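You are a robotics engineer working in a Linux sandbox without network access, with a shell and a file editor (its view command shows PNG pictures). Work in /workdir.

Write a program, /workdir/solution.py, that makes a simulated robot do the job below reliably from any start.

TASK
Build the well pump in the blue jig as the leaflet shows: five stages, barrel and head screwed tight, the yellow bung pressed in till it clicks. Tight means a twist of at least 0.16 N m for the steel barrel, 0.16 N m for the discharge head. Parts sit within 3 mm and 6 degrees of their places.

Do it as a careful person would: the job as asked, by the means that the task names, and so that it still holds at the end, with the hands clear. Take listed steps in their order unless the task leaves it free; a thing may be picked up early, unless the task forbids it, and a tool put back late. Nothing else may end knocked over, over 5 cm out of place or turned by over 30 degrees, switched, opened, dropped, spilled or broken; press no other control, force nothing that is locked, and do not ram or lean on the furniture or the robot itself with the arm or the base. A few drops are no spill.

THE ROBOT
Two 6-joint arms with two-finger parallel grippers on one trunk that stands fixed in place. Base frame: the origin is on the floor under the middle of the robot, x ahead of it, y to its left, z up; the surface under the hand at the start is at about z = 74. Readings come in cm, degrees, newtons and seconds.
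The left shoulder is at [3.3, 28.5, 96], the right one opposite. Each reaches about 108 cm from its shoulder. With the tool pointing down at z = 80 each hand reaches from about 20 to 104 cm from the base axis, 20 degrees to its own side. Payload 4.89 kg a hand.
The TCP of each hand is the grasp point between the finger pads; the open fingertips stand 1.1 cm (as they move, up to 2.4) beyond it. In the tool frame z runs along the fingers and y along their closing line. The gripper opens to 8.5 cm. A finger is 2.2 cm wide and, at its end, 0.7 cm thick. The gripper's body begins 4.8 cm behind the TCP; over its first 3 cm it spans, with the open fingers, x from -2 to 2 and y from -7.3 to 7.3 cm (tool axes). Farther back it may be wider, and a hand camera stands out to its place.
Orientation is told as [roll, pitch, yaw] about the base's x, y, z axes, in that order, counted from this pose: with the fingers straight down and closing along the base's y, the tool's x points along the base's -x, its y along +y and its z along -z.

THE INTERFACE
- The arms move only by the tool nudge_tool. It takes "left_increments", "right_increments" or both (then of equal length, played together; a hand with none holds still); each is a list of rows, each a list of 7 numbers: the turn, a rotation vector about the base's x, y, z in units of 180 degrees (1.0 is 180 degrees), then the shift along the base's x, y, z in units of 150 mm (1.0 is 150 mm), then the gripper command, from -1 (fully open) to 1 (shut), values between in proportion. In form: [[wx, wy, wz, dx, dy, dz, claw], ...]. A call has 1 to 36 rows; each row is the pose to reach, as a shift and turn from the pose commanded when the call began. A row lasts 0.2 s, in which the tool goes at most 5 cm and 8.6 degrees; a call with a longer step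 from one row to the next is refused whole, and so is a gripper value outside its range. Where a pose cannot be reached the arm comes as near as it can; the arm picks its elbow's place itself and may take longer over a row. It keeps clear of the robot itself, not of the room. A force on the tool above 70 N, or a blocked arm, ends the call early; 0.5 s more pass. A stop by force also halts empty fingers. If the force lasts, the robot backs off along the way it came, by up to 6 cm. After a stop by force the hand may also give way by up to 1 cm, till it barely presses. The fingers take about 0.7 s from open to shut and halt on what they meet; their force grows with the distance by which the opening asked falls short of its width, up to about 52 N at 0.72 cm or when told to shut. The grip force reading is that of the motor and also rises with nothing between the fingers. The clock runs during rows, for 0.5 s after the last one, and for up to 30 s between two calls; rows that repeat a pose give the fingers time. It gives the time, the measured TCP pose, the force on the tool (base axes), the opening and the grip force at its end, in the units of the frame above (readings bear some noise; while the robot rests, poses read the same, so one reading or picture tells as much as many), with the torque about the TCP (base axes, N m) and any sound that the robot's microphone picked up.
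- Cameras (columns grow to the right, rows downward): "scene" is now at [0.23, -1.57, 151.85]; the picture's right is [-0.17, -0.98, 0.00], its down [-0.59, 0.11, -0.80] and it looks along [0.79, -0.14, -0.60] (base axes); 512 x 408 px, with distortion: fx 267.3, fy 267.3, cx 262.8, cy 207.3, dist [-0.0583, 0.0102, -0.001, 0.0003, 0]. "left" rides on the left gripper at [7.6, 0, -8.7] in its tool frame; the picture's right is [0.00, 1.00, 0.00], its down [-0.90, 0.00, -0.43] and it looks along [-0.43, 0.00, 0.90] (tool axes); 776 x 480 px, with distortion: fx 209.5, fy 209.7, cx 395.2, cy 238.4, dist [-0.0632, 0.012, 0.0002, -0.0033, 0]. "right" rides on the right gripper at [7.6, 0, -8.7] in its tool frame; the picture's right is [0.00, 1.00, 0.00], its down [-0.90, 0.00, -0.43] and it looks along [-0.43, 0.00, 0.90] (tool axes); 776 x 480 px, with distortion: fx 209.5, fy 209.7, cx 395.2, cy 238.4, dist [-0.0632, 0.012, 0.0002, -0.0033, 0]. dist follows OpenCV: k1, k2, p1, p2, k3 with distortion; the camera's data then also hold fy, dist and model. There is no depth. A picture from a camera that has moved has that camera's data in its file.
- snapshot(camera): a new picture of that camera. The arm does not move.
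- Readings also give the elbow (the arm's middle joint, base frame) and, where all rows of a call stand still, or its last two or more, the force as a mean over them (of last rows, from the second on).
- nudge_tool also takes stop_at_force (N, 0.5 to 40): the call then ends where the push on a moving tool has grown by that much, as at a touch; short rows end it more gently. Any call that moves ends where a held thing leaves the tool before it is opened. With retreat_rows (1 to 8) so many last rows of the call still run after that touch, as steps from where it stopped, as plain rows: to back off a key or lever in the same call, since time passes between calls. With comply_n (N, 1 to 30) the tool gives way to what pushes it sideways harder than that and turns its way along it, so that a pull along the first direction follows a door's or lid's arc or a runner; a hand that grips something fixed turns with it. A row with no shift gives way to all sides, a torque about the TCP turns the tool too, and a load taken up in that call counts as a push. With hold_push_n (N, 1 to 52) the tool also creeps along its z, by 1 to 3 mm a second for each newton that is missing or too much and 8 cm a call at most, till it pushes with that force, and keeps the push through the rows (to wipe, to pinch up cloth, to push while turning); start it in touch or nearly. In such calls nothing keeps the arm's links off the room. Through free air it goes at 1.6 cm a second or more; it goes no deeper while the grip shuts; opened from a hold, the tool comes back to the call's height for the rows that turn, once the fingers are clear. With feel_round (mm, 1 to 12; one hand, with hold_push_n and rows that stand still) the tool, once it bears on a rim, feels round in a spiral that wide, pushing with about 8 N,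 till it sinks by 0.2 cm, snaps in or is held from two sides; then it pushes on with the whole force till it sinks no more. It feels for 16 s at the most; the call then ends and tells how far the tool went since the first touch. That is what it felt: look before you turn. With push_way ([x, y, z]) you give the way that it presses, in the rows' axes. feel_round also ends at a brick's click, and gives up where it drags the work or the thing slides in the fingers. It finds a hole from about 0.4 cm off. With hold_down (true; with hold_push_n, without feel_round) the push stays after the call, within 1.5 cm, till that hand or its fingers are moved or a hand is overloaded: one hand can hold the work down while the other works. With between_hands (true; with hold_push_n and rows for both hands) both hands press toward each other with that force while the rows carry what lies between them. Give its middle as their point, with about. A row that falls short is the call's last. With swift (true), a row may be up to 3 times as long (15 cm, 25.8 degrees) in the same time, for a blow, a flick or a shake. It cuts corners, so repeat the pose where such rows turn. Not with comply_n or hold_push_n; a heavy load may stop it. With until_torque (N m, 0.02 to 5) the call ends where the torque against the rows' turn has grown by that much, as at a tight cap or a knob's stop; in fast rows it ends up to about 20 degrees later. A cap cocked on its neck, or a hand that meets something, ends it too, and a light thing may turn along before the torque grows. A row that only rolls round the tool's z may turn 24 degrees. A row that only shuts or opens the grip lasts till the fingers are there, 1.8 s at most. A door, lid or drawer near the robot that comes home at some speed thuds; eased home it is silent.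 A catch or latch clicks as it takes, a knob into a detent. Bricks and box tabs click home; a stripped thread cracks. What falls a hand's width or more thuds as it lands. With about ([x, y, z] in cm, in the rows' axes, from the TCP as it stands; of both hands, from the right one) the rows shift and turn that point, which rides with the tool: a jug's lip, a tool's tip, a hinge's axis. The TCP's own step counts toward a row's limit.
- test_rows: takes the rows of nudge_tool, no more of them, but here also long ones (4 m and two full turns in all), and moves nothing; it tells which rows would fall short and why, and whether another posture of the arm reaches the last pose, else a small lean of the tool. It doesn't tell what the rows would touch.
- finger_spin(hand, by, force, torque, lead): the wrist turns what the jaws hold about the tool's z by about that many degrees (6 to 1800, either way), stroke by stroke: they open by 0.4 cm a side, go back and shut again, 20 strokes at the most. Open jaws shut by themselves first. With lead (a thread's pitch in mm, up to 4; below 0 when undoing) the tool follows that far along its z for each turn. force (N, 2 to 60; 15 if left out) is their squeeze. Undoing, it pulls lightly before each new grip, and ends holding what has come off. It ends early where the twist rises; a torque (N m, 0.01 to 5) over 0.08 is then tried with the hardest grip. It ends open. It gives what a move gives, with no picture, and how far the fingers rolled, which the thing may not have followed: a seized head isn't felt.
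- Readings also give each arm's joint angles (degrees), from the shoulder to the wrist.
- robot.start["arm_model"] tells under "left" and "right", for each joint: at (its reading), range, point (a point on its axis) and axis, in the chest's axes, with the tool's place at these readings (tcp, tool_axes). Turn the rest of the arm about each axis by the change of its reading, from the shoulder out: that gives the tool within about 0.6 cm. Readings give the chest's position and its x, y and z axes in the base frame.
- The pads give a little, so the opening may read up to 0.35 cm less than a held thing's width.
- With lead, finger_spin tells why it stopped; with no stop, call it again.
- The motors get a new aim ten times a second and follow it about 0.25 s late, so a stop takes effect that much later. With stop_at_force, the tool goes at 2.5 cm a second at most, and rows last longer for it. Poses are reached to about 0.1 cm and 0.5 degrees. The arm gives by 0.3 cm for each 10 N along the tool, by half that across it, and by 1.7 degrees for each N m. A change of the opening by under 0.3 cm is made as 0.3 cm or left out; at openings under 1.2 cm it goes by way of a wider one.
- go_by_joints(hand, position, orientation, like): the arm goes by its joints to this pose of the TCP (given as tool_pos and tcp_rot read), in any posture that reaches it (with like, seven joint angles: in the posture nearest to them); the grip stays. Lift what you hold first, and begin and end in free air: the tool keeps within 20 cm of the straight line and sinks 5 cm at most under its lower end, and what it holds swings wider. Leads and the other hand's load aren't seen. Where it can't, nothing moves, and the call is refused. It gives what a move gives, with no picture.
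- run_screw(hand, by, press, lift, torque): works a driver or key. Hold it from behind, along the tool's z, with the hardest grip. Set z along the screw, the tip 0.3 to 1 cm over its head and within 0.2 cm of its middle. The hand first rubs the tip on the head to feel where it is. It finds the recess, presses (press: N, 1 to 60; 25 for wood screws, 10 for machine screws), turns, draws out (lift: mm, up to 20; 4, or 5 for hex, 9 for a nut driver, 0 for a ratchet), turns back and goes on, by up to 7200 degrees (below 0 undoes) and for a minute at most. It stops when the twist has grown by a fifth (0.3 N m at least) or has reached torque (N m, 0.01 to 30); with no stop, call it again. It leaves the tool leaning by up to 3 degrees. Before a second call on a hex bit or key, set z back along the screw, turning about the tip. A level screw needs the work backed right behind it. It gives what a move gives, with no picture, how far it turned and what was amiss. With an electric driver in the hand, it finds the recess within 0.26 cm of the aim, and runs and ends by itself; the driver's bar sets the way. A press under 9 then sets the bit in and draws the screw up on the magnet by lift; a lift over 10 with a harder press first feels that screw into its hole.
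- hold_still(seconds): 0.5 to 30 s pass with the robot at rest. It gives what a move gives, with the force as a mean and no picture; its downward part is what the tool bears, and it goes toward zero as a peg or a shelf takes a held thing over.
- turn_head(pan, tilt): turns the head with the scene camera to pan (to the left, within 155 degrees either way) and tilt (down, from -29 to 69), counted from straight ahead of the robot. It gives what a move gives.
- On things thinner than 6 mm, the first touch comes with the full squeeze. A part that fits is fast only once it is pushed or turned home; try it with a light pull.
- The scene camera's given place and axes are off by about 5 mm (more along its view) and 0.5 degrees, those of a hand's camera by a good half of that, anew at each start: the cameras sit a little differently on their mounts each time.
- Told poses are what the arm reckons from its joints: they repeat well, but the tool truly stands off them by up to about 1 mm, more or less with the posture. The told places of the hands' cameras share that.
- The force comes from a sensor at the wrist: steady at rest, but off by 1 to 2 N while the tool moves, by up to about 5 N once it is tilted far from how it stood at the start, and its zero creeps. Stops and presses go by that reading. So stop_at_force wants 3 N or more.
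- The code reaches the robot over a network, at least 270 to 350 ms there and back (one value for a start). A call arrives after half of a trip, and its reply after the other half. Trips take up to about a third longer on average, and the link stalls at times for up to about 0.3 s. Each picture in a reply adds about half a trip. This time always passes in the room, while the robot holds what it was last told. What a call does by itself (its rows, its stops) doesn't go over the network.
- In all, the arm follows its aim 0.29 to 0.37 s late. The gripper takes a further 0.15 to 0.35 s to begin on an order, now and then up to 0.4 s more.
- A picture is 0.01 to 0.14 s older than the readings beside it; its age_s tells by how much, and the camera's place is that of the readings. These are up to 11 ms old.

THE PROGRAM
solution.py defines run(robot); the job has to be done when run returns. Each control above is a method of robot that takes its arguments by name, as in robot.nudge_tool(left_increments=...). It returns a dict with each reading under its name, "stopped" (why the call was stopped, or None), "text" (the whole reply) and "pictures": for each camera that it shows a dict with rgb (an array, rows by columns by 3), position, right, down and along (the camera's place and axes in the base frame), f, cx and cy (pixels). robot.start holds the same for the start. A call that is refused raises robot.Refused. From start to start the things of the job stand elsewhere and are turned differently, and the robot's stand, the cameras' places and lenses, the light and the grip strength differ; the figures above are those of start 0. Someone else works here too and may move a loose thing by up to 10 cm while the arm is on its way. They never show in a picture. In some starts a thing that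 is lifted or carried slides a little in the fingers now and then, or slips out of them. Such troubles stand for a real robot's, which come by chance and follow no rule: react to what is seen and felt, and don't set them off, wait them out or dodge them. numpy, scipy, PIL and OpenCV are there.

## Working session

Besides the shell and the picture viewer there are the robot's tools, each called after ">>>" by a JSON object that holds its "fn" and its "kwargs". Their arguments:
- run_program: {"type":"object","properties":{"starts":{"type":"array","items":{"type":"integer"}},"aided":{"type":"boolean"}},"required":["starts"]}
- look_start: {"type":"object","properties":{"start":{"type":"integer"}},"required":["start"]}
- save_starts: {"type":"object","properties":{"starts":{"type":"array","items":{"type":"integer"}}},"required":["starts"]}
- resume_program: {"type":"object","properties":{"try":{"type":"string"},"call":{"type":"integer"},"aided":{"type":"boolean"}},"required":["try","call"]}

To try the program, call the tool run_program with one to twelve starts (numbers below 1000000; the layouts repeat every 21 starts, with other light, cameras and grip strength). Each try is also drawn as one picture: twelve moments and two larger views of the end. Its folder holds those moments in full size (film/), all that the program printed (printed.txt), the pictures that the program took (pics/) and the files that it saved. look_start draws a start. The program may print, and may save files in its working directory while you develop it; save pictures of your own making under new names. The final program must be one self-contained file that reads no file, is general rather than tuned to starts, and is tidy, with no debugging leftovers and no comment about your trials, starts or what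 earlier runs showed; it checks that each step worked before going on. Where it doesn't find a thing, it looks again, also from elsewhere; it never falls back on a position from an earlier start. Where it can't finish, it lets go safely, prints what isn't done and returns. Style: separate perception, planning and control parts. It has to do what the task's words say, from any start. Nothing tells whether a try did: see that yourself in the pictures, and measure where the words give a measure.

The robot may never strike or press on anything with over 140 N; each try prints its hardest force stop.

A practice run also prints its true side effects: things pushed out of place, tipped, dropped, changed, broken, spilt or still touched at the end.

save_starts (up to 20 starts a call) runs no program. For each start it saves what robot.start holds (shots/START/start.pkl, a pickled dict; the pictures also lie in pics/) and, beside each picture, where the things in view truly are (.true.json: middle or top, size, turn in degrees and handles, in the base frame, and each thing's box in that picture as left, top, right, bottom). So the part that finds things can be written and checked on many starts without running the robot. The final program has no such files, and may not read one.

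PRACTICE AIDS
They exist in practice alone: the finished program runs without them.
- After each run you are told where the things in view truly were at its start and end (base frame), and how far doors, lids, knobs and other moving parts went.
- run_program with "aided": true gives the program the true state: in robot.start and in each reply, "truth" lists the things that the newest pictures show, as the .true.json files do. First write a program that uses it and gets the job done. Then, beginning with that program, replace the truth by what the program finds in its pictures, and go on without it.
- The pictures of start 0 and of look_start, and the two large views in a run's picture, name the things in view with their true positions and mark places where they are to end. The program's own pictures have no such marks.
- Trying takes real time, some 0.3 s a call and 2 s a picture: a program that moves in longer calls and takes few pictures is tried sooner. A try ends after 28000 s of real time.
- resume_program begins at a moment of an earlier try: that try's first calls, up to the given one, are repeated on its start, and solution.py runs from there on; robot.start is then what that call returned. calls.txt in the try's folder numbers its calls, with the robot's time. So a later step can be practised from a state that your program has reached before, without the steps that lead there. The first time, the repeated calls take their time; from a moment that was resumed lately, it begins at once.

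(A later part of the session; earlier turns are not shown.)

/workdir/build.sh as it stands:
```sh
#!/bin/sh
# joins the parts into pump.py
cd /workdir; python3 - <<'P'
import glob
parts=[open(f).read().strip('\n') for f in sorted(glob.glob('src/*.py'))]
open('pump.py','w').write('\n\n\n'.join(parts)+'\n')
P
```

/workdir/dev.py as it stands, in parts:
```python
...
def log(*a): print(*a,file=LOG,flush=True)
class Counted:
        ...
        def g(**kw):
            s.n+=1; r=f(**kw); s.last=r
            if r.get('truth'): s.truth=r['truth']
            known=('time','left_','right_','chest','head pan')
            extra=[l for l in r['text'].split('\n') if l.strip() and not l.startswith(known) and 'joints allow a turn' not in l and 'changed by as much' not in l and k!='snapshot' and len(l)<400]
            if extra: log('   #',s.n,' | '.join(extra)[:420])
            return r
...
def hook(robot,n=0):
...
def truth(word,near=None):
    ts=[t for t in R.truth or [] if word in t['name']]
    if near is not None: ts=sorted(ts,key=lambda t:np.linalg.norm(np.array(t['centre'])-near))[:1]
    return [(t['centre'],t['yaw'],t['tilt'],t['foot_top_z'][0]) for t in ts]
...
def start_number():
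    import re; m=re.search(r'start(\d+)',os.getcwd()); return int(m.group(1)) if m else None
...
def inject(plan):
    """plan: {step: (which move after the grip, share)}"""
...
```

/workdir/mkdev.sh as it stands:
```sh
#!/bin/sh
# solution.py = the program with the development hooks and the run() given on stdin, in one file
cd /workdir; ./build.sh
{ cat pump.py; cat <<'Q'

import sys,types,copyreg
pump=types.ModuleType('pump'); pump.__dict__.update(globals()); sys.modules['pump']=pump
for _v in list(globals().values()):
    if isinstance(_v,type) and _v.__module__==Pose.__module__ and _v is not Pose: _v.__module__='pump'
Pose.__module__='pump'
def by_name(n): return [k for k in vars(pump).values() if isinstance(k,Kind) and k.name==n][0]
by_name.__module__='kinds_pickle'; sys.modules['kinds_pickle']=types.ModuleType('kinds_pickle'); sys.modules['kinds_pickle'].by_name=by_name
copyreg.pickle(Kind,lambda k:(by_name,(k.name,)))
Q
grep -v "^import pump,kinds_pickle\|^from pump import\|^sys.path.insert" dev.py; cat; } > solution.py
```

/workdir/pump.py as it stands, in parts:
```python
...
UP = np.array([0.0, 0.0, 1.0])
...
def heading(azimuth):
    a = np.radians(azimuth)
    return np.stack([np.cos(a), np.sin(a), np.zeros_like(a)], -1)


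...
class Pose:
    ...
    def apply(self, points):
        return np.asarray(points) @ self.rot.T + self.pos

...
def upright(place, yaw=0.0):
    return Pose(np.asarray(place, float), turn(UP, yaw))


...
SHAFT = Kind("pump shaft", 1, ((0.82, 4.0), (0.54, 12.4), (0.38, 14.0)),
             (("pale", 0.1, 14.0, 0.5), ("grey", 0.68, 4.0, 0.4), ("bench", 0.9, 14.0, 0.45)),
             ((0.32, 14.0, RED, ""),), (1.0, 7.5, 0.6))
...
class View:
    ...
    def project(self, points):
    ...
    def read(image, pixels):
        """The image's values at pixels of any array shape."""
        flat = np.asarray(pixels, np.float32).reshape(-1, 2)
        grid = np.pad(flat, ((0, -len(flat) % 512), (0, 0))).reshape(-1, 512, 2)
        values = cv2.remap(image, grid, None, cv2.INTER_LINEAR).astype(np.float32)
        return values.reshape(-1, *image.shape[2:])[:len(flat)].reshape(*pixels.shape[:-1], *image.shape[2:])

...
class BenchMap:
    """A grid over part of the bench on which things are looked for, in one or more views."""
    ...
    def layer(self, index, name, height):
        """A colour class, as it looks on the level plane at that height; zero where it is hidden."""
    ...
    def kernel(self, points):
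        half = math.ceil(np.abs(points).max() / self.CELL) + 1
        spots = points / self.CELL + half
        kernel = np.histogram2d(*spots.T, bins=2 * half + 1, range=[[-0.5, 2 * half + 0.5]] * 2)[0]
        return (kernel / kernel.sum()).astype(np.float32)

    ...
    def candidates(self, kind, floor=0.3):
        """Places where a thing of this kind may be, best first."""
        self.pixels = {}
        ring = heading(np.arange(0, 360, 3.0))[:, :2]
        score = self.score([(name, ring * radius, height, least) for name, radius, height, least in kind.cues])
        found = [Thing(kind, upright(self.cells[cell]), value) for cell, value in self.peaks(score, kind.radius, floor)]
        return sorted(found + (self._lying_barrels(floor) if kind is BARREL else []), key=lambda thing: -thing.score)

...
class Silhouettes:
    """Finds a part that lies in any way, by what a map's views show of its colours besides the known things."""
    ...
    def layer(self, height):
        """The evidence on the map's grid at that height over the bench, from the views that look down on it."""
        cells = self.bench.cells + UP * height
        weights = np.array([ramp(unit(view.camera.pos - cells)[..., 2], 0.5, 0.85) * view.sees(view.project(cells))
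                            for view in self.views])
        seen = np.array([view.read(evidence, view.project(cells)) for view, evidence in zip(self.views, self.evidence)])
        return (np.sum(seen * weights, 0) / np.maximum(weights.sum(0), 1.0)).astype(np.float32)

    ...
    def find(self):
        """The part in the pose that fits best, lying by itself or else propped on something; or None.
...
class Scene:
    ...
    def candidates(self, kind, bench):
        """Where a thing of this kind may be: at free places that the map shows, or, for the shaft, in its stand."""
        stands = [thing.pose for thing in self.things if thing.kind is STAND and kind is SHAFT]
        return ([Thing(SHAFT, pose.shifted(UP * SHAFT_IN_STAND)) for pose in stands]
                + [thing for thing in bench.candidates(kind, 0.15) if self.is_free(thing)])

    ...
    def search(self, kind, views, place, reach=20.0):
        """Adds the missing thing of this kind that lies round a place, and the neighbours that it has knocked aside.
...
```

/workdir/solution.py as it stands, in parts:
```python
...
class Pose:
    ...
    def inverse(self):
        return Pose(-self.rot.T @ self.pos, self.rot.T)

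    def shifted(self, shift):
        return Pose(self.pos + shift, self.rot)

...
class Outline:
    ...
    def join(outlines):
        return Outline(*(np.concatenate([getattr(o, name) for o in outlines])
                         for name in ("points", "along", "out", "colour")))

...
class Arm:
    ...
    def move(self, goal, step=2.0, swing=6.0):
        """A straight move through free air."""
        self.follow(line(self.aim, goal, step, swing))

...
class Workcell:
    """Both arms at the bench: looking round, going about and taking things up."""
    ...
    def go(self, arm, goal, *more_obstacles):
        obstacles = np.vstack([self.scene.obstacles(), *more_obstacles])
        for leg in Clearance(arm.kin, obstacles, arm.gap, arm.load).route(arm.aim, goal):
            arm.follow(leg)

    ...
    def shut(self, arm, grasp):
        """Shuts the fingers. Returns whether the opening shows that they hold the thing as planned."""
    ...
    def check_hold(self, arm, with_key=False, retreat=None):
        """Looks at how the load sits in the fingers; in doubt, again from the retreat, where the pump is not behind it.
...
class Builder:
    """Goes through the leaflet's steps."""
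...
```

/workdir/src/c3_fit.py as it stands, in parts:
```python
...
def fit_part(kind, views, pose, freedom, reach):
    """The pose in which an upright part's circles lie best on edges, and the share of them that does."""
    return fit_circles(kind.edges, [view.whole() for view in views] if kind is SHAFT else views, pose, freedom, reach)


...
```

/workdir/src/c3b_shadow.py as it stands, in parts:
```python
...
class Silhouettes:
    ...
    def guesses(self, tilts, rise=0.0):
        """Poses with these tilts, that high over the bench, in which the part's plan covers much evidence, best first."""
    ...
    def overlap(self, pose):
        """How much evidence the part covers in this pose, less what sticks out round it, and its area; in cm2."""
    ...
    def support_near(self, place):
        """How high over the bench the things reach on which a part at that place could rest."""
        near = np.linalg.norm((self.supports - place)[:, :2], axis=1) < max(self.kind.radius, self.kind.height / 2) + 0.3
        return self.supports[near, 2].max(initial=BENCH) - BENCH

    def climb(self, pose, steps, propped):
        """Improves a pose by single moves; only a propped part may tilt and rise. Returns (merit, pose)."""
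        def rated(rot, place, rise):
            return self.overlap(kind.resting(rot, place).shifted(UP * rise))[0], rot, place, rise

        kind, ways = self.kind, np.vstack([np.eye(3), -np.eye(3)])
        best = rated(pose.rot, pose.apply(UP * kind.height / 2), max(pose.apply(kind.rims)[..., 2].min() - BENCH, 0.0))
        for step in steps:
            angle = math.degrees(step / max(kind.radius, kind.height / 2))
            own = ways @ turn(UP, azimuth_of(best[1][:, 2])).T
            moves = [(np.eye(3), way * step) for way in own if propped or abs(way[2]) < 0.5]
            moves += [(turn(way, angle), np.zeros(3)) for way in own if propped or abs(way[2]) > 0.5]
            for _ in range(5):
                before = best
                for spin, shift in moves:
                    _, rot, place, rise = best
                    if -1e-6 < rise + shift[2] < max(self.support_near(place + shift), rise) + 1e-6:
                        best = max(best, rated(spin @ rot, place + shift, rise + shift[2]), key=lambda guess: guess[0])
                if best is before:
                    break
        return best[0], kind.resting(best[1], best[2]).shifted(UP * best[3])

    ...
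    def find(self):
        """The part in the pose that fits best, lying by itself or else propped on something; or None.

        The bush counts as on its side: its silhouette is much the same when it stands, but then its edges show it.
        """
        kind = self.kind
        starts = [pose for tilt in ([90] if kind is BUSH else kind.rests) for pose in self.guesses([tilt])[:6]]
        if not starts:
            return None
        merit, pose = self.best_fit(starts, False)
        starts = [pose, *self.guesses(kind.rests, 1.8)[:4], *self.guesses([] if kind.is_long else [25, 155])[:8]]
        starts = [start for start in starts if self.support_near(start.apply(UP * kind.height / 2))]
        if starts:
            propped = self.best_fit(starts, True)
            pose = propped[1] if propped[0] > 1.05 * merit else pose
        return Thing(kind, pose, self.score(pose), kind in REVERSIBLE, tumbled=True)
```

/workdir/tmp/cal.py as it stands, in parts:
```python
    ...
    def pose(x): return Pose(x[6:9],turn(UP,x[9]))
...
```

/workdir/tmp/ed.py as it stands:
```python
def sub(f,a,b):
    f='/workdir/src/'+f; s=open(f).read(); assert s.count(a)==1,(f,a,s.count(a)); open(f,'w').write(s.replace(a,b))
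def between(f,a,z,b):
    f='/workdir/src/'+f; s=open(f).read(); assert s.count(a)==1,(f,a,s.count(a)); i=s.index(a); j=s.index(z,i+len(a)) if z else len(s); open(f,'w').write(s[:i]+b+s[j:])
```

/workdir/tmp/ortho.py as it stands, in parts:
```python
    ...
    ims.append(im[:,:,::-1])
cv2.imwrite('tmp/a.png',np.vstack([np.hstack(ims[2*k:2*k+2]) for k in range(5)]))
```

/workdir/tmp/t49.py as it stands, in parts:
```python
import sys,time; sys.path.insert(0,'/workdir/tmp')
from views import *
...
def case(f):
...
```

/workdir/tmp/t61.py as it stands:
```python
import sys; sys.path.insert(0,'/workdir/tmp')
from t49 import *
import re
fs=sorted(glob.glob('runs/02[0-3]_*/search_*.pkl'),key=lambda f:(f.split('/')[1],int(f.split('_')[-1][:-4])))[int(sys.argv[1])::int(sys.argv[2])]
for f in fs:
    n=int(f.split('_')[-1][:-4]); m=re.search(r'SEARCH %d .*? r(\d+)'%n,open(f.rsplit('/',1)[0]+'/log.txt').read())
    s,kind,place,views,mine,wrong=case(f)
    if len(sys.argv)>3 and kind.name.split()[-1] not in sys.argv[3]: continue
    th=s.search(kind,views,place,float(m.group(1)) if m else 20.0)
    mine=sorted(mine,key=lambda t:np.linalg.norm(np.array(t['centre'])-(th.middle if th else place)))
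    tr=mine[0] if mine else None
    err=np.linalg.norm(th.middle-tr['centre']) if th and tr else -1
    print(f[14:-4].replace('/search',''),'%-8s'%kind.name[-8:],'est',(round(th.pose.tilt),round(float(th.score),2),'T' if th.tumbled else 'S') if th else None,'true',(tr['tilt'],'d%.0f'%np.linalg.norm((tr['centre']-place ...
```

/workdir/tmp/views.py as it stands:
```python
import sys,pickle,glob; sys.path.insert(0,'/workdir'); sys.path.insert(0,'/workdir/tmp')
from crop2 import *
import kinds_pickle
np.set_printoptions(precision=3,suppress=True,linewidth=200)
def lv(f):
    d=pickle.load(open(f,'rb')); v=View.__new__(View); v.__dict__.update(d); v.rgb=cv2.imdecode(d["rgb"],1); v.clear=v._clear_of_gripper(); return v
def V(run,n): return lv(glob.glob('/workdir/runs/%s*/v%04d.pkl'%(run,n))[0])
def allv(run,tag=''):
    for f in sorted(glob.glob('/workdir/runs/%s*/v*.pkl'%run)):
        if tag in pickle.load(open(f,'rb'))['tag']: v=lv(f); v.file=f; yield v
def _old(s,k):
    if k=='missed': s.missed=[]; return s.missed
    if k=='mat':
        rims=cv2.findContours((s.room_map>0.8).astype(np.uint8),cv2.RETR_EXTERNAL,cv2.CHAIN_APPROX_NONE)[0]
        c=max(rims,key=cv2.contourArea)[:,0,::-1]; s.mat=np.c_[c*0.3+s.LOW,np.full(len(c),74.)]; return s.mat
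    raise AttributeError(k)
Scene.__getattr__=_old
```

```bash
cd /workdir && cp tmp/r0.txt tmp/r0_before.txt && cp tmp/r1.txt tmp/r1_before.txt && cat > tmp/t89.py <<'P'
import sys; sys.path.insert(0,'/workdir/tmp')
from t49 import *
f='runs/023_start108/search_244.pkl'
s,kind,place,views,mine,wrong=case(f)
bench=BenchMap(views,place[:2]-9,place[:2]+9)
print(place,[(t.pose.pos,round(t.score,2)) for t in bench.candidates(SHAFT,0.02)[:4]])
ring = heading(np.arange(0, 360, 3.0))[:, :2]
true=np.array([82.7,9.6,74.0]); cell=tuple(np.round((true[:2]-(place[:2]-9))/0.3).astype(int))
for i,v in enumerate(views):
    print('view',i,v.camera.pos,[ (name,round(float(cv2.filter2D(bench.layer(i,name,h)[0],-1,bench.kernel(ring*r))[cell]),2),round(float(cv2.filter2D(bench.layer(i,name,h)[1],-1,bench.kernel(ring*r))[cell]),2)) for name,r,h,least in SHAFT.cues], fit_part(SHAFT,[v],upright(true),[1,1,0,0,0,0],0.0)[1])
ims=[]
for v in views:
    p=v.project(true+UP*9).astype(int); im=v.rgb[max(p[1]-90,0):max(p[1]-90,0)+180,p[0]-90:p[0]+90]; ims.append(cv2.resize(im,(450,450),interpolation=cv2.INTER_CUBIC))
cv2.imwrite('tmp/a.png',np.hstack(ims)[:,:,::-1])
th=Silhouettes(SHAFT,bench,s).find(); print(th.middle,th.pose.tilt,th.score)
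P
python3 tmp/t89.py; sed -n 200,260p runs/023_start108/log.txt | grep -v "travel/go" | cut -c1-200 | head -40
```

```text
[82.711  9.635 81.   ] [(array([77.611, 11.135, 74.   ]), 0.31), (array([76.411, 11.135, 74.   ]), 0.27), (array([82.711,  9.635, 74.   ]), 0.22), (array([83.911,  4.535, 74.   ]), 0.16)]
view 0 [ 84.121  17.879 104.097] [('pale', 0.92, 1.0), ('grey', 0.73, 1.0), ('bench', 0.43, 1.0)] 1.0
view 1 [ 81.451  18.368 104.107] [('pale', 1.0, 1.0), ('grey', 0.82, 1.0), ('bench', 0.1, 1.0)] 0.8888888888888888
view 2 [ 75.543  15.043 104.079] [('pale', 1.0, 1.0), ('grey', 0.69, 1.0), ('bench', 0.3, 1.0)] 1.0
[82.661  9.665 81.   ] 0.0 0.21915984270837494
262 LOOK l do/fetch/take/search_bench F [-0.8 -1.3 -0.2] T [ 0.11 -0.09  0.11] gap 8.51
265 LOOK l do/fetch/take/search_bench F [-0.6 -1.  -0.7] T [ 0.06 -0.07  0.07] gap 8.51
266 t475 l park/go/follow2 n17 tcp [55.01 47.96 97.97] az -50 off [ 0.01 -0.04 -0.03] F [-0.4 -1.3 -0.2] T [ 0.14 -0.03  0.07] gap 8.51 0.1 
269 LOOK r do/fetch/take/search_bench F [-0.9  1.3 -0.6] T [-0.21 -0.12 -0.01] gap 8.51
272 LOOK r do/fetch/take/search_bench F [-0.1  0.8 -0.6] T [-0.12 -0.03 -0.01] gap 8.51
275 LOOK r do/fetch/take/search_bench F [-1.   1.2 -0.6] T [-0.2  -0.15 -0.06] gap 8.51
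278 LOOK r do/fetch/take/search_bench F [-0.2  1.6 -0.9] T [-0.25 -0.05 -0.06] gap 8.51
281 LOOK r do/fetch/take/search_bench F [-0.7  1.6 -0.5] T [-0.21 -0.1  -0.03] gap 8.51
284 LOOK r do/fetch/take/search_bench F [-0.7  1.9 -0.2] T [-0.26 -0.06 -0.16] gap 8.51
287 LOOK r do/fetch/take/search_bench F [-0.9  1.3  0. ] T [-0.19 -0.07 -0.14] gap 8.51
288 t517 r park/go/follow2 n17 tcp [ 54.95 -48.    98.03] az 50 off [-0.05  0.    0.03] F [-0.5  2.   0.1] T [-0.26 -0.01 -0.14] gap 8.51 0.2 
291 LOOK l fetch/take/inspect/sight F [ 0.1  0.  -0.4] T [-0.03  0.   -0.02] gap 3.47
294 LOOK l fetch/take/grip/sight F [-0.4 -0.6 -0.2] T [ 0.04 -0.04  0.04] gap 3.47
295 t528 l grip/move/follow2 n1 tcp [82.22 10.55 91.54] az -63 off [-0.01 -0.   -0.04] F [-0.3 -0.6 -0.3] T [ 0.04 -0.03  0.04] gap 3.47 0.1 
296 t533 l fetch/take/grip/feel n19 tcp [82.24 10.54 84.03] az -63 off [ 0.01 -0.01 -0.05] F [ 0.  -0.2 -0.5] T [-0.02  0.    0.  ] gap 3.47 0.0 
297 t535 l grip/shut/shut_on_flats/set_gap n1 tcp [82.24 10.55 84.03] az -63 off [ 0.01 -0.   -0.05] F [ 0.  -0.1 -0.3] T [-0.01  0.    0.  ] gap 1.01 61.3 
299 t539 l grip/move/follow2 n6 part [82.71  9.58 77.98] az -63 off [ 0.   -0.03 -0.02] F [ 0.2 -0.8 -1.7] T [0.1  0.03 0.  ] gap 1.01 62.2 
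301 LOOK l fetch/take/grip/check_hold F [ 0.1 -1.2 -1.5] T [0.16 0.03 0.02] gap 1.01
305 LOOK l do/fit/line_up/check_hold F [-0.3 -0.5 -2.1] T [ 0.04 -0.04  0.02] gap 1.01
306 t547 l line_up/move/follow2 n4 part [84.5   3.56 81.23] az -68 off [ 0.01 -0.01  0.03] F [ 0.4 -1.1 -2.5] T [ 0.08  0.04 -0.02] gap 1.01 61.5 
308 LOOK l do/fit/line_up/check_hold F [ 0.2 -1.2 -2.4] T [ 0.1   0.03 -0.01] gap 1.01
309 t551 l line_up/move/follow2 n4 part [85.97 -0.09 80.71] az -68 off [-0.03 -0.04  0.01] F [ 0.3 -0.2 -1.7] T [ 0.02  0.04 -0.04] gap 1.01 61.9 
311 LOOK l do/fit/line_up/check_hold F [ 0.  -0.1 -1.6] T [ 0.01  0.01 -0.02] gap 1.01
312 t554 l line_up/move/follow2 n1 part [85.92  0.07 80.68] az -68 off [ 0.01  0.05 -0.01] F [ 0.6  0.2 -1.9] T [-0.04  0.08 -0.07] gap 1.01 61.9 
314 LOOK l do/fit/line_up/check_hold F [ 0.3  0.3 -2.2] T [-0.07  0.04 -0.05] gap 1.01
315 t557 l line_up/move/follow2 n1 part [86.   -0.05 80.71] az -67 off [-0.01 -0.07  0.01] F [ 0.4 -0.6 -2.1] T [ 0.03  0.06 -0.03] gap 1.01 61.7 
317 LOOK l do/fit/line_up/check_hold F [ 0.4 -0.6 -2.2] T [ 0.04  0.06 -0.03] gap 1.01
318 t563 l fit/low2/lower/feel n15 part [86.   -0.08 79.02] az -68 off [ 0.02 -0.02  0.02] F [-0.4 -1.  -1.1] T [0.01 0.04 0.01] gap 1.01 62.1 
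319 t566 l fit/low2/lower/feel n6 part [86.03 -0.06 77.35] az -68 off [0.03 0.   0.06] F [ 0.  -1.5 -1.4] T [ 0.07  0.09 -0.02] gap 1.01 61.1 
320 t569 l fit/low2/lower/feel n14 part [86.   -0.08 76.21] az -68 off [ 0.   -0.02  0.57] F [ 0.2 -0.5  0.4] T [ 0.    0.03 -0.02] gap 1.01 62.4 STOP row 13 
321 t571 l low2/lower/push/feel n7 part [86.01 -0.06 76.2 ] az -68 off [-0.01  0.04  0.82] F [ 0.4 -1.1  0.7] T [-0.02  0.01 -0.02] gap 1.01 61.7 STOP row 6 (
LEFT 2 0.00
322 t573 l rel2/release/let_go/set_gap n1 tcp [85.54  1.06 86.23] az -68 off [ 0.   -0.01  0.  ] F [ 0.4 -0.7  0. ] T [ 0.07  0.06 -0.02] gap 3.53 0.1 
323 t574 l release/move/follow2 n1 tcp [85.56  1.07 87.23] az -68 off [0.02 0.   0.  ] F [ 0.2 -0.4 -0.6] T [ 0.    0.02 -0.03] gap 3.53 0.1 
325 LOOK l do2/do/rel2/release F [ 0.2 -0.4 -0.6] T [ 0.    0.01 -0.03] gap 3.53
326 t578 l release/move/follow2 n6 tcp [82.55  8.47 87.22] az -67 off [0.05 0.01 0.  ] F [ 0.3 -0.2 -0.2] T [ 0.    0.02 -0.04] gap 3.53 0.0 
328 LOOK l do2/do/rel2/release F [ 0.5  0.2 -0.3] T [-0.04  0.04 -0.07] gap 3.53
RESULT 2 pump shaft left part [86.01 -0.06 76.2 ] True [([86.0, 0.0, 83.2], -127.0, 0, 76.2)]
DONE 2 real 151 s
STATE b3 328
```

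View /workdir/tmp/a.png

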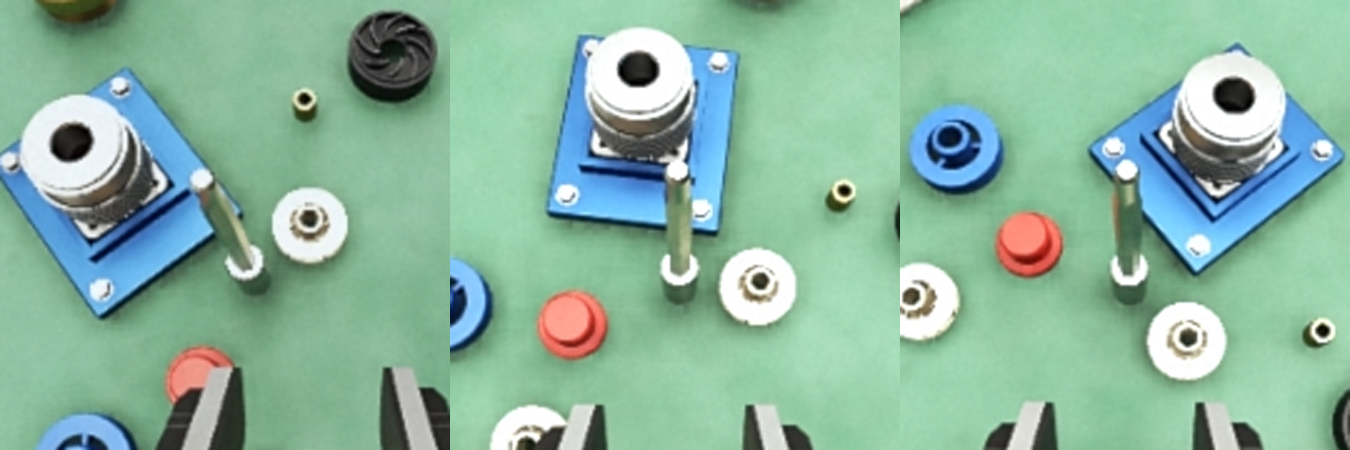

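```bash
cd /workdir && ls runs/031_start126 runs/032_start126 tmp/scene_* ; cat runs/031_start126/printed.txt; cat runs/032_start126/printed.txt | head -40; wc -l runs/031_start126/calls.txt; sed -n '215,330p' runs/031_start126/calls.txt | cut -c1-130
```

```text
tmp/scene_026_start11.pkl
tmp/scene_026_start12.pkl
tmp/scene_026_start13.pkl
tmp/scene_026_start14.pkl
tmp/scene_026_start15.pkl
tmp/scene_026_start16.pkl
tmp/scene_026_start17.pkl
tmp/scene_026_start18.pkl
tmp/scene_026_start19.pkl
tmp/scene_026_start20.pkl
tmp/scene_029_start32.pkl
tmp/scene_029_start33.pkl
tmp/scene_029_start39.pkl

runs/031_start126:
calls.txt
film.png
printed.txt
solution.py

runs/032_start126:
calls.txt
film
film.png
pics
printed.txt
solution.py
The pump shaft is not in its place.
Stopped: no way to take the pump shaft. Not fitted: pump shaft, impeller, diffuser, impeller, diffuser, impeller, diffuser, impeller, diffuser, impeller, diffuser, bronze bush, valve seat, valve poppet, valve spring, steel barrel, discharge head, yellow bung.
start tcp [85.6  -3.5  90.79] az -70.6 F [-1.  -1.7 -2.6] T [ 0.12 -0.15  0.06] gap 0.99 {'suction housing': ([86.0, -5.1, 77.6], 0, -90.0, [75.0, 80.2]), 'pump shaft': ([85.5, -3.2, 85.2], 21, -132.0, [78.1, 92.2])}
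feel False tcp [85.56 -3.43 89.1 ] az -70.6 F [-1.6 -0.2 -1.7] T [ 0.31 -0.12  0.1 ] gap 0.99 {'suction housing': ([86.0, -5.1, 77.6], 0, -90.0, [75.0, 80.3]), 'pump shaft': ([85.3, -2.9, 83.6], 24, -132.0, [76.6, 90.6])}
feel False tcp [85.53 -3.39 87.37] az -70.5 F [-1.1  0.  -0.6] T [ 0.34 -0.13  0.07] gap 0.99 {'suction housing': ([86.0, -5.1, 77.6], 0, -90.0, [75.0, 80.3]), 'pump shaft': ([85.3, -2.8, 81.9], 26, -133.0, [75.0, 88.8])}
feel True tcp [85.53 -3.41 87.  ] az -70.7 F [-1.  -1.3 -0.7] T [ 0.29 -0.14  0.06] gap 0.99 {'suction housing': ([86.0, -5.1, 77.6], 0, -90.0, [75.0, 80.2]), 'pump shaft': ([85.3, -2.7, 81.6], 27, -133.0, [74.8, 88.5])}
push tcp [85.55 -3.5  86.89] az -70.8 F [-0.8 -1.3 -2.4] T [ 0.11 -0.09  0.04] gap 0.99 {'suction housing': ([86.0, -5.1, 77.6], 0, -90.0, [75.0, 80.3]), 'pump shaft': ([85.3, -2.7, 81.6], 29, -133.0, [74.8, 88.4])}
grasp_force: 0.2
right_joint angles: [-40.5, -2.8, 0.0, 124.5, 121.3, 55.0, 89.3]
right_elbow: [4.9, -40.12, 138.4]
left joints allow a turn about the tool's z of: [300.0, -40.0]
the left tool went since the first touch: [-0.29, 0.61, -3.19]
chest position: [0.0, 0.0, 95.99]
chest axes: [[1.0, 0.0, 0.0001], [0.0, 1.0, 0.0], [-0.0001, 0.0, 1.0]]
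head pan, tilt: [-2.1, 43.1]
stopped in row 3 (left hand): it sank and bears again, or is held from two sides; the commanded pose is now the measured one
round tcp [85.3  -2.89 83.7 ] az -67.9 F [-0.7 -1.2 -0.7] T [ 0.23 -0.09  0.03] gap 0.99 {'suction housing': ([86.0, -5.1, 77.6], 0, -90.0, [75.0, 80.2]), 'pump shaft': ([84.6, -0.8, 79.2], 50, -139.0, [73.6, 84.8])}
227 runs/031_start126/calls.txt
215 395.7 s hold_still
216 396.0 s snapshot
217 397.4 s nudge_tool
218 399.5 s nudge_tool
219 400.6 s nudge_tool
220 401.9 s hold_still
221 402.3 s snapshot
222 403.6 s nudge_tool
223 405.4 s nudge_tool
224 406.6 s nudge_tool
225 408.0 s hold_still
226 408.3 s snapshot
227 415.3 s nudge_tool
```

```bash
cd /workdir && python3 - <<'P'
import sys; sys.path.insert(0,'tmp')
from ed import *
sub('c3b_shadow.py','''        starts = [pose, *self.guesses(kind.rests, 1.8)[:4], *self.guesses([] if kind.is_long else [25, 155])[:8]]
        starts = [start for start in starts if self.support_near(start.apply(UP * kind.height / 2))]
        if starts:
''','''        starts = [*filter(self.may_be_propped, [pose, *self.guesses(kind.rests, 1.8)[:4]]), *self.leaning_guesses()]
        if starts:
''')
sub('c3b_shadow.py','''    def climb(self, pose, steps, propped):''','''    def may_be_propped(self, pose):
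        return self.support_near(pose.apply(UP * self.kind.height / 2)) > 0.0

    def leaning_guesses(self):
        """The likeliest poses in which the part leans on something; the map's plan tells little about a long one's."""
        if not self.kind.is_long:
            return list(filter(self.may_be_propped, self.guesses([25, 155])[:8]))
        return sorted(filter(self.may_be_propped, self.guesses([25, 45, 65])), key=lambda pose: -self.overlap(pose)[0])[:8]

    def climb(self, pose, steps, propped):''')
P
./build.sh; time (python3 tmp/t61.py 0 2 shaft,barrel > tmp/r0.txt 2>&1 & python3 tmp/t61.py 1 2 shaft,barrel > tmp/r1.txt 2>&1; wait); sort tmp/r0.txt tmp/r1.txt > tmp/after.txt; sort tmp/r0_before.txt tmp/r1_before.txt | diff - <(grep shaft tmp/after.txt); grep -v shaft tmp/after.txt
```

```text
16,17c16,17
< 44_886 mp shaft est None true (99, 'd24') err -1.0
< 44_906 mp shaft est (9, 0.37, 'T') true (99, 'd26') err 7.9
---
> 44_886 mp shaft est (71, 0.48, 'T') true (99, 'd24') err 2.7
> 44_906 mp shaft est (63, 0.41, 'T') true (99, 'd26') err 3.5
24,26c24,26
< 47_617 mp shaft est (92, 0.56, 'T') true (88, 'd20') err 16.0
< 47_637 mp shaft est (31, 0.4, 'T') true (88, 'd57') err 31.7
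< 47_692 mp shaft est (92, 0.75, 'T') true (88, 'd9') err 0.6
---
> 47_617 mp shaft est (76, 0.45, 'T') true (88, 'd20') err 3.0
> 47_637 mp shaft est (29, 0.48, 'T') true (88, 'd57') err 27.6
> 47_692 mp shaft est (70, 0.5, 'T') true (88, 'd9') err 17.1
109_798 l barrel est (90, 0.55, 'S') true (90, 'd9') err 0.1
109_807 l barrel est (90, 0.71, 'S') true (90, 'd1') err 0.1
110_840 l barrel est (0, 0.81, 'S') true None err -1.0
110_849 l barrel est (0, 0.77, 'S') true None err -1.0
42_533 l barrel est (90, 0.33, 'T') true None err -1.0
42_544 l barrel est (0, 0.85, 'S') true None err -1.0
43_804 l barrel est (90, 0.7, 'T') true None err -1.0
43_825 l barrel est (38, 0.38, 'T') true None err -1.0
43_845 l barrel est None true None err -1.0
43_865 l barrel est None true None err -1.0
43_884 l barrel est None true None err -1.0
43_903 l barrel est None true None err -1.0
43_922 l barrel est None true None err -1.0
44_470 l barrel est (90, 0.85, 'T') true None err -1.0
44_488 l barrel est (90, 0.87, 'T') true (90, 'd3') err 2.0
44_506 l barrel est (90, 0.43, 'S') true (90, 'd1') err 2.1
44_524 l barrel est (90, 0.88, 'T') true (90, 'd1') err 2.0
44_542 l barrel est (90, 0.88, 'T') true (90, 'd1') err 2.0
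45_833 l barrel est None true None err -1.0
47_298 l barrel est (90, 0.82, 'T') true None err -1.0
48_478 l barrel est (90, 0.75, 'S') true None err -1.0
49_902 l barrel est (90, 0.99, 'S') true None err -1.0
50_545 l barrel est None true None err -1.0
51_408 l barrel est (90, 0.56, 'T') true None err -1.0
66_779 l barrel est (0, 0.68, 'S') true (0, 'd0') err 0.0
66_835 l barrel est None true (0, 'd96') err -1.0
66_849 l barrel est None true (0, 'd71') err -1.0
66_860 l barrel est None true (0, 'd56') err -1.0
66_870 l barrel est None true (0, 'd48') err -1.0
84_358 l barrel est (0, 0.75, 'S') true None err -1.0
84_367 l barrel est (0, 0.86, 'S') true None err -1.0
85_252 l barrel est (0, 0.71, 'S') true None err -1.0
85_261 l barrel est (0, 0.8, 'S') true None err -1.0
real	1m30.512s
user	2m54.128s
sys	0m1.794s
```

```bash
cd /workdir && cat src/f_arm*.py; grep -n "STEPS\|Step(" -A0 src/b_shapes.py; sed -n '/^class Step/,$p' src/b_shapes.py
```

```text
# ======================================================================================
# Control
# ======================================================================================


class Arm:
    """One arm with its hand and camera. Rows count from the commanded pose, of which it keeps book as `aim`."""
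    MAX_ROWS = 36
    FULL_GAP = 8.5

    def __init__(self, robot, hand):
        self.robot, self.hand = robot, hand
        self.reply = robot.start
        self.kin = Kinematics(robot.start, hand)
        self.aim = self.measured
        self.claw = -1.0
        self.mount = np.zeros(6)
        self.load = None
        self.clicks = 0

    @property
    def measured(self):
        rot = Rotation.from_euler("xyz", self.reply[self.hand + "_tcp_rot"], degrees=True).as_matrix()
        return Pose(np.array(self.reply[self.hand + "_tool_pos"], float), rot @ TOOL_DOWN)

    @property
    def part(self):
        """The pose of what the hand holds."""
        return self.measured @ self.load.in_tool

    @property
    def gap(self):
        return self.reply[self.hand + "_finger_gap"]

    @property
    def force(self):
        return np.array(self.reply[self.hand + "_wrist_force"], float)

    @property
    def torque(self):
        return np.array(self.reply[self.hand + "_torque"], float)

    def twist(self, axis):
        """The torque on the tool, in N m, about the upright line through a point."""
        return self.torque[2] + cross((self.measured.pos - axis) / 100, self.force)[2]

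    def _take(self, reply):
        self.reply = reply
        self.clicks += any(row.startswith("heard") and ("snap" in row or "click" in row) for row in reply["text"].split("\n"))
        if self.load and ("left the tool" in (reply.get("stopped") or "") or self.gap < self.load.width - 0.6):
            self.aim = self.measured
            raise Dropped(self)

    def play(self, poses, then_shut=False, **options):
        """Runs the poses as rows. Returns why the motion stopped, or None."""
        for first in range(0, len(poses), self.MAX_ROWS):
            batch = poses[first:first + self.MAX_ROWS]
            rows = [[*map(float, turn_vector(p.rot @ self.aim.rot.T) / 180),
                     *map(float, (p.pos - self.aim.pos) / 15), self.claw] for p in batch]
            if then_shut and first + self.MAX_ROWS >= len(poses):
                self.claw = rows[-1][-1] = 1.0
            self._take(self.robot.nudge_tool(**{self.hand + "_increments": rows}, **options))
            stopped = self.reply["stopped"]
            self.aim = self.measured if stopped or "hold_push_n" in options else batch[-1]
            if stopped:
                return stopped
        return None

    def move(self, goal, step=2.0, swing=6.0):
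        """A straight move through free air."""
        self.follow(line(self.aim, goal, step, swing))

    def follow(self, poses):
        stopped = self.play(poses)
        if stopped:
            raise Trouble(f"the {self.hand} arm was {stopped}")

    def feel(self, goal, step=0.15, force=4.0):
        """A slow straight move that ends at a touch. Returns whether it touched."""
        return bool(self.play(line(self.aim, goal, step, 2.0), stop_at_force=force))

    def rest(self, seconds=0.5):
        self._take(self.robot.hold_still(seconds=seconds))
        self.aim = self.measured

    def open_on_the_way(self, gap):
        self.claw = float(np.clip(1 - 2 * gap / self.FULL_GAP, -1, 1))

    def set_gap(self, gap):
        self.open_on_the_way(gap)
        self.play([self.aim])

    def change_grip(self, gap, poses):
        """Opens the fingers, goes through the poses and shuts them again."""
        self.open_on_the_way(gap)
        self.play([self.aim, *poses, poses[-1], poses[-1]], then_shut=True)

    def look(self):
        self.rest()
        picture = self.robot.snapshot(camera=self.hand)["pictures"][self.hand]
        return View(picture, self.measured, self.gap, self.mount)
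251:STEPS = (Step(HOUSING, 0.0, JIG, 12.0, 90.0), Step(BAND, 1.6, HOUSING), Step(SHAFT, 1.2, HOUSING),
252:         *(step for k in range(5) for step in (Step(IMPELLER, 5.2 + STAGE * k, SHAFT, 34.0, 60.0, tight_below=13.1),
253:                                               Step(DIFFUSER, 5.0 + STAGE * k, IMPELLER, 12.0))),
254:         Step(BUSH, 13.6, SHAFT, 25.0, tight_below=14.6), Step(SEAT, 13.5, SHAFT, 25.0, tight_below=14.5),
255:         Step(POPPET, 14.7, SEAT, 12.0), Step(SPRING, 15.2, POPPET), Step(BARREL, 3.7, SEAT, 10.0, catch=THREAD_LENGTH),
256:         Step(HEAD, 14.8, BARREL, 10.0, catch=THREAD_LENGTH), Step(BUNG, 18.5, HEAD, 4.0, catch=0.12))
class Step:
    """A picture of the leaflet.

    seat: the height of the part's foot over the pocket's floor when it is home.
    guide: the part of the pump by which it is aimed. push: the hardest push that it may need.
    key: the angle after which its square or hexagon fits again.
    catch: how far over its seat it first meets its thread or its snap.
    tight_below: the height of its foot below which a push fit has it, so that it must not be pulled.
    """
    kind: Kind
    seat: float
    guide: Kind
    push: float = 8.0
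    key: float = 0.0
    catch: float = 0.0
    tight_below: float = 0.0

    @property
    def entered(self):
        """The height of the part's foot when it has gone as far as a plain push takes it."""
        return POCKET_FLOOR + self.seat + self.catch


STAGE, THREAD_LENGTH, THREAD_LEAD = 1.7, 0.45, 0.15
STEPS = (Step(HOUSING, 0.0, JIG, 12.0, 90.0), Step(BAND, 1.6, HOUSING), Step(SHAFT, 1.2, HOUSING),
         *(step for k in range(5) for step in (Step(IMPELLER, 5.2 + STAGE * k, SHAFT, 34.0, 60.0, tight_below=13.1),
                                               Step(DIFFUSER, 5.0 + STAGE * k, IMPELLER, 12.0))),
         Step(BUSH, 13.6, SHAFT, 25.0, tight_below=14.6), Step(SEAT, 13.5, SHAFT, 25.0, tight_below=14.5),
         Step(POPPET, 14.7, SEAT, 12.0), Step(SPRING, 15.2, POPPET), Step(BARREL, 3.7, SEAT, 10.0, catch=THREAD_LENGTH),
         Step(HEAD, 14.8, BARREL, 10.0, catch=THREAD_LENGTH), Step(BUNG, 18.5, HEAD, 4.0, catch=0.12))
```

```bash
cd /workdir && cat > tmp/t90.py <<'P'
import sys; sys.path.insert(0,'/workdir/tmp')
from t49 import *
import re
def show(f):
    n=int(f.split('_')[-1][:-4]); m=re.search(r'SEARCH %d .*? r(\d+)'%n,open(f.rsplit('/',1)[0]+'/log.txt').read())
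    s,kind,place,views,mine,wrong=case(f); reach=float(m.group(1)) if m else 20.0
    th=s.search(kind,views,place,reach)
    print(f,'wrong',wrong,[(t['centre'],t['tilt']) for t in mine],th and (th.middle,th.pose.tilt,th.score))
    if th: s.things.remove(th)
    S=Silhouettes(kind,BenchMap(views,place[:2]-reach,place[:2]+reach),s); ims=[]
    for v,e in zip(views,S.evidence):
        p=v.project(th.middle if th else place).astype(int); x0=int(np.clip(p[0]-130,0,516)); y0=int(np.clip(p[1]-110,0,260)); two=[]
        for im in (v.rgb.astype(np.uint8),np.dstack([np.clip(128+127*e,0,255).astype(np.uint8)]*3)):
            im=cv2.resize(im[y0:y0+220,x0:x0+260],None,fx=2,fy=2,interpolation=cv2.INTER_CUBIC)
            if th:
                for r in th.kind.rims: cv2.polylines(im,[cv2.convexHull(((v.project(th.pose.apply(r))-[x0,y0]+.25)*2).astype(np.int32))],True,(255,0,255),1)
            two.append(im)
        ims.append(np.vstack(two))
    cv2.imwrite('tmp/a.png',np.hstack(ims[:3])[:,:,::-1])
if __name__=='__main__': show(glob.glob('runs/%s*/search_%s.pkl'%(sys.argv[1],sys.argv[2]))[0])
P
python3 tmp/t90.py 020_start47 692
```

```text
runs/020_start47/search_692.pkl wrong 4 [([87.3, 11.2, 75.3], 88)] (array([76.399, -1.822, 77.131]), 70.30494797531945, np.float64(0.5047901747616712))
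```

View /workdir/tmp/a.png

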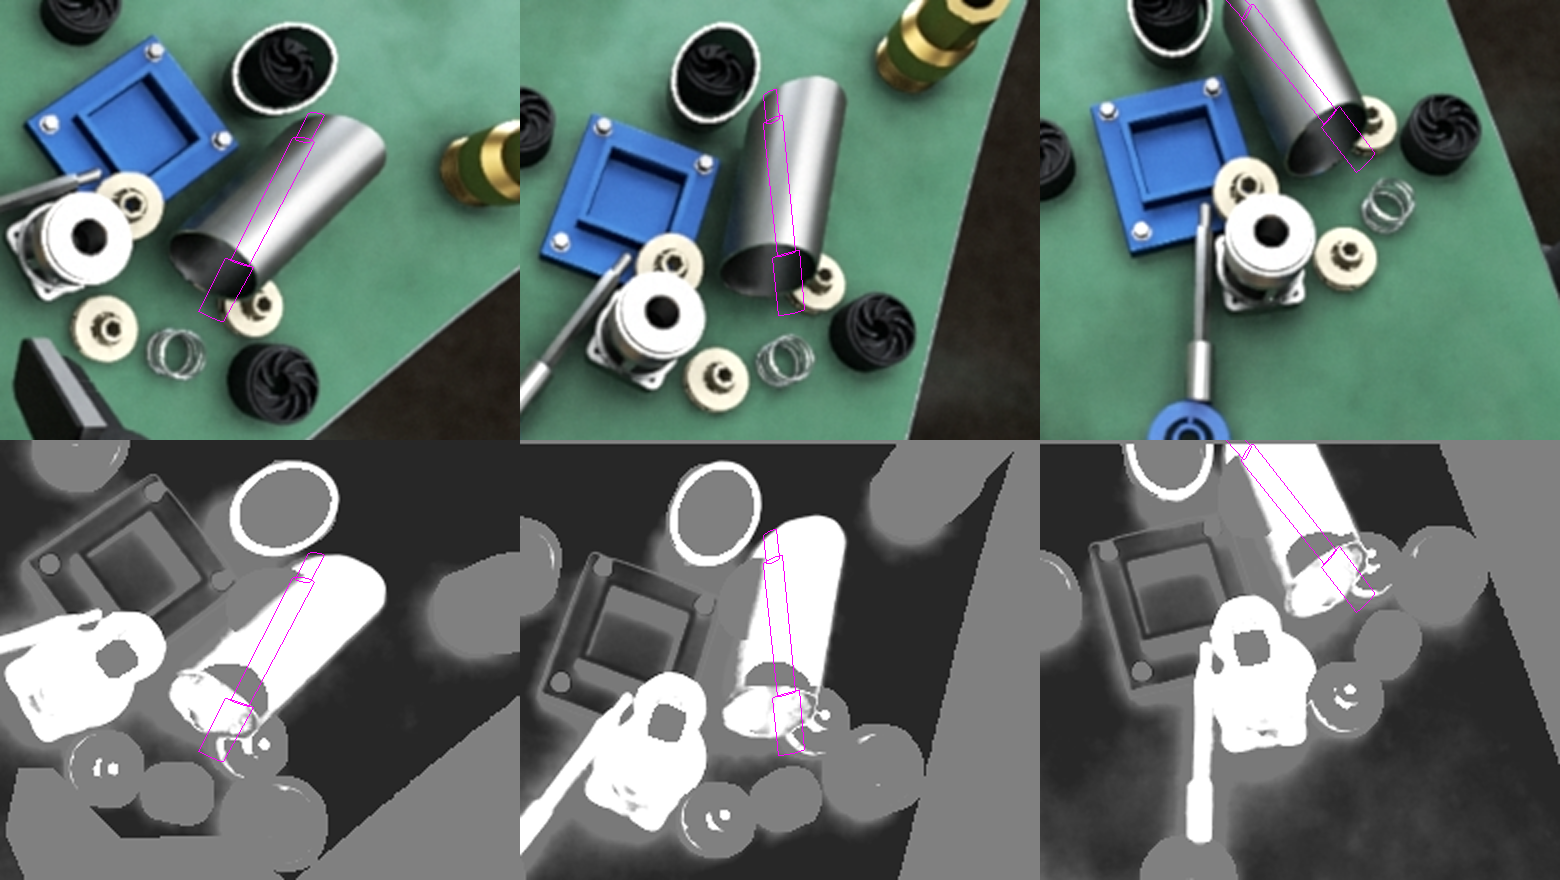

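```bash
cd /workdir && ./mkdev.sh <<'P'
def sunk_once(by):
    """grips the shaft that much higher than the program thinks"""
    grip=Workcell.grip; st={'left':1}
    def grip2(s,arm,grasp):
        if grasp.thing.kind is SHAFT and st['left'] and grasp.thing.standing:
            st['left']=0; shut=s.shut
            def shut2(a,g):
                a.move(a.aim.shifted(UP*by),0.5); ok=shut(a,g); g.thing.pose=g.thing.pose.shifted(UP*by); log('SUNK',by); del s.shut; return ok
            s.shut=shut2
        return grip(s,arm,grasp)
    Workcell.grip=grip2
def run(robot):
    n=start_number(); b=Builder(hook(robot))
    if n==126:
        G=Workcell.check_hold.__globals__; new=G['measure_held']; st={'old':True}
        def old(kind,view,pose):
            if any('not in its place' in t for t in said): return new(kind,view,pose)
            level, support = fit_part(kind, [view], pose, [0.5, 0.5, 0, 0, 0, 0], 0.4)
            free, free_support = fit_part(kind, [view], pose, [0.5, 0.5, 0.5, 8, 8, 0], 0.8)
            change = pose.inverse() @ free
            if new(kind,view,pose) is None: log('NEW CHECK WOULD FLAG',kind.name,truth('pump shaft'))
            if free_support > max(support + 0.15, 0.5) and (change.pos[2] < -0.35 or change.tilt > 4.5): return None
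            return level if (support > 0.3 or free_support > 0.45) and np.linalg.norm(level.pos - pose.pos) < 0.4 else None
        said=[]; import builtins
        def say(*a,**k): said.append(' '.join(map(str,a))); builtins.print(*a,**k)
        G['print']=say; G['measure_held']=old
    elif n in (147,148,149): sunk_once({147:1.0,148:2.5,149:4.0}[n])
    else: inject({2:{150:(3,0.6),151:(3,1.0),152:(4,0.3),153:(4,0.55),154:(4,0.8),155:(3,1.0),156:(4,0.5),157:(3,0.8)}[n]})
    go(b,last=3)
P
python3 -c "import ast;ast.parse(open('solution.py').read())"
```

```text
(no output)
```

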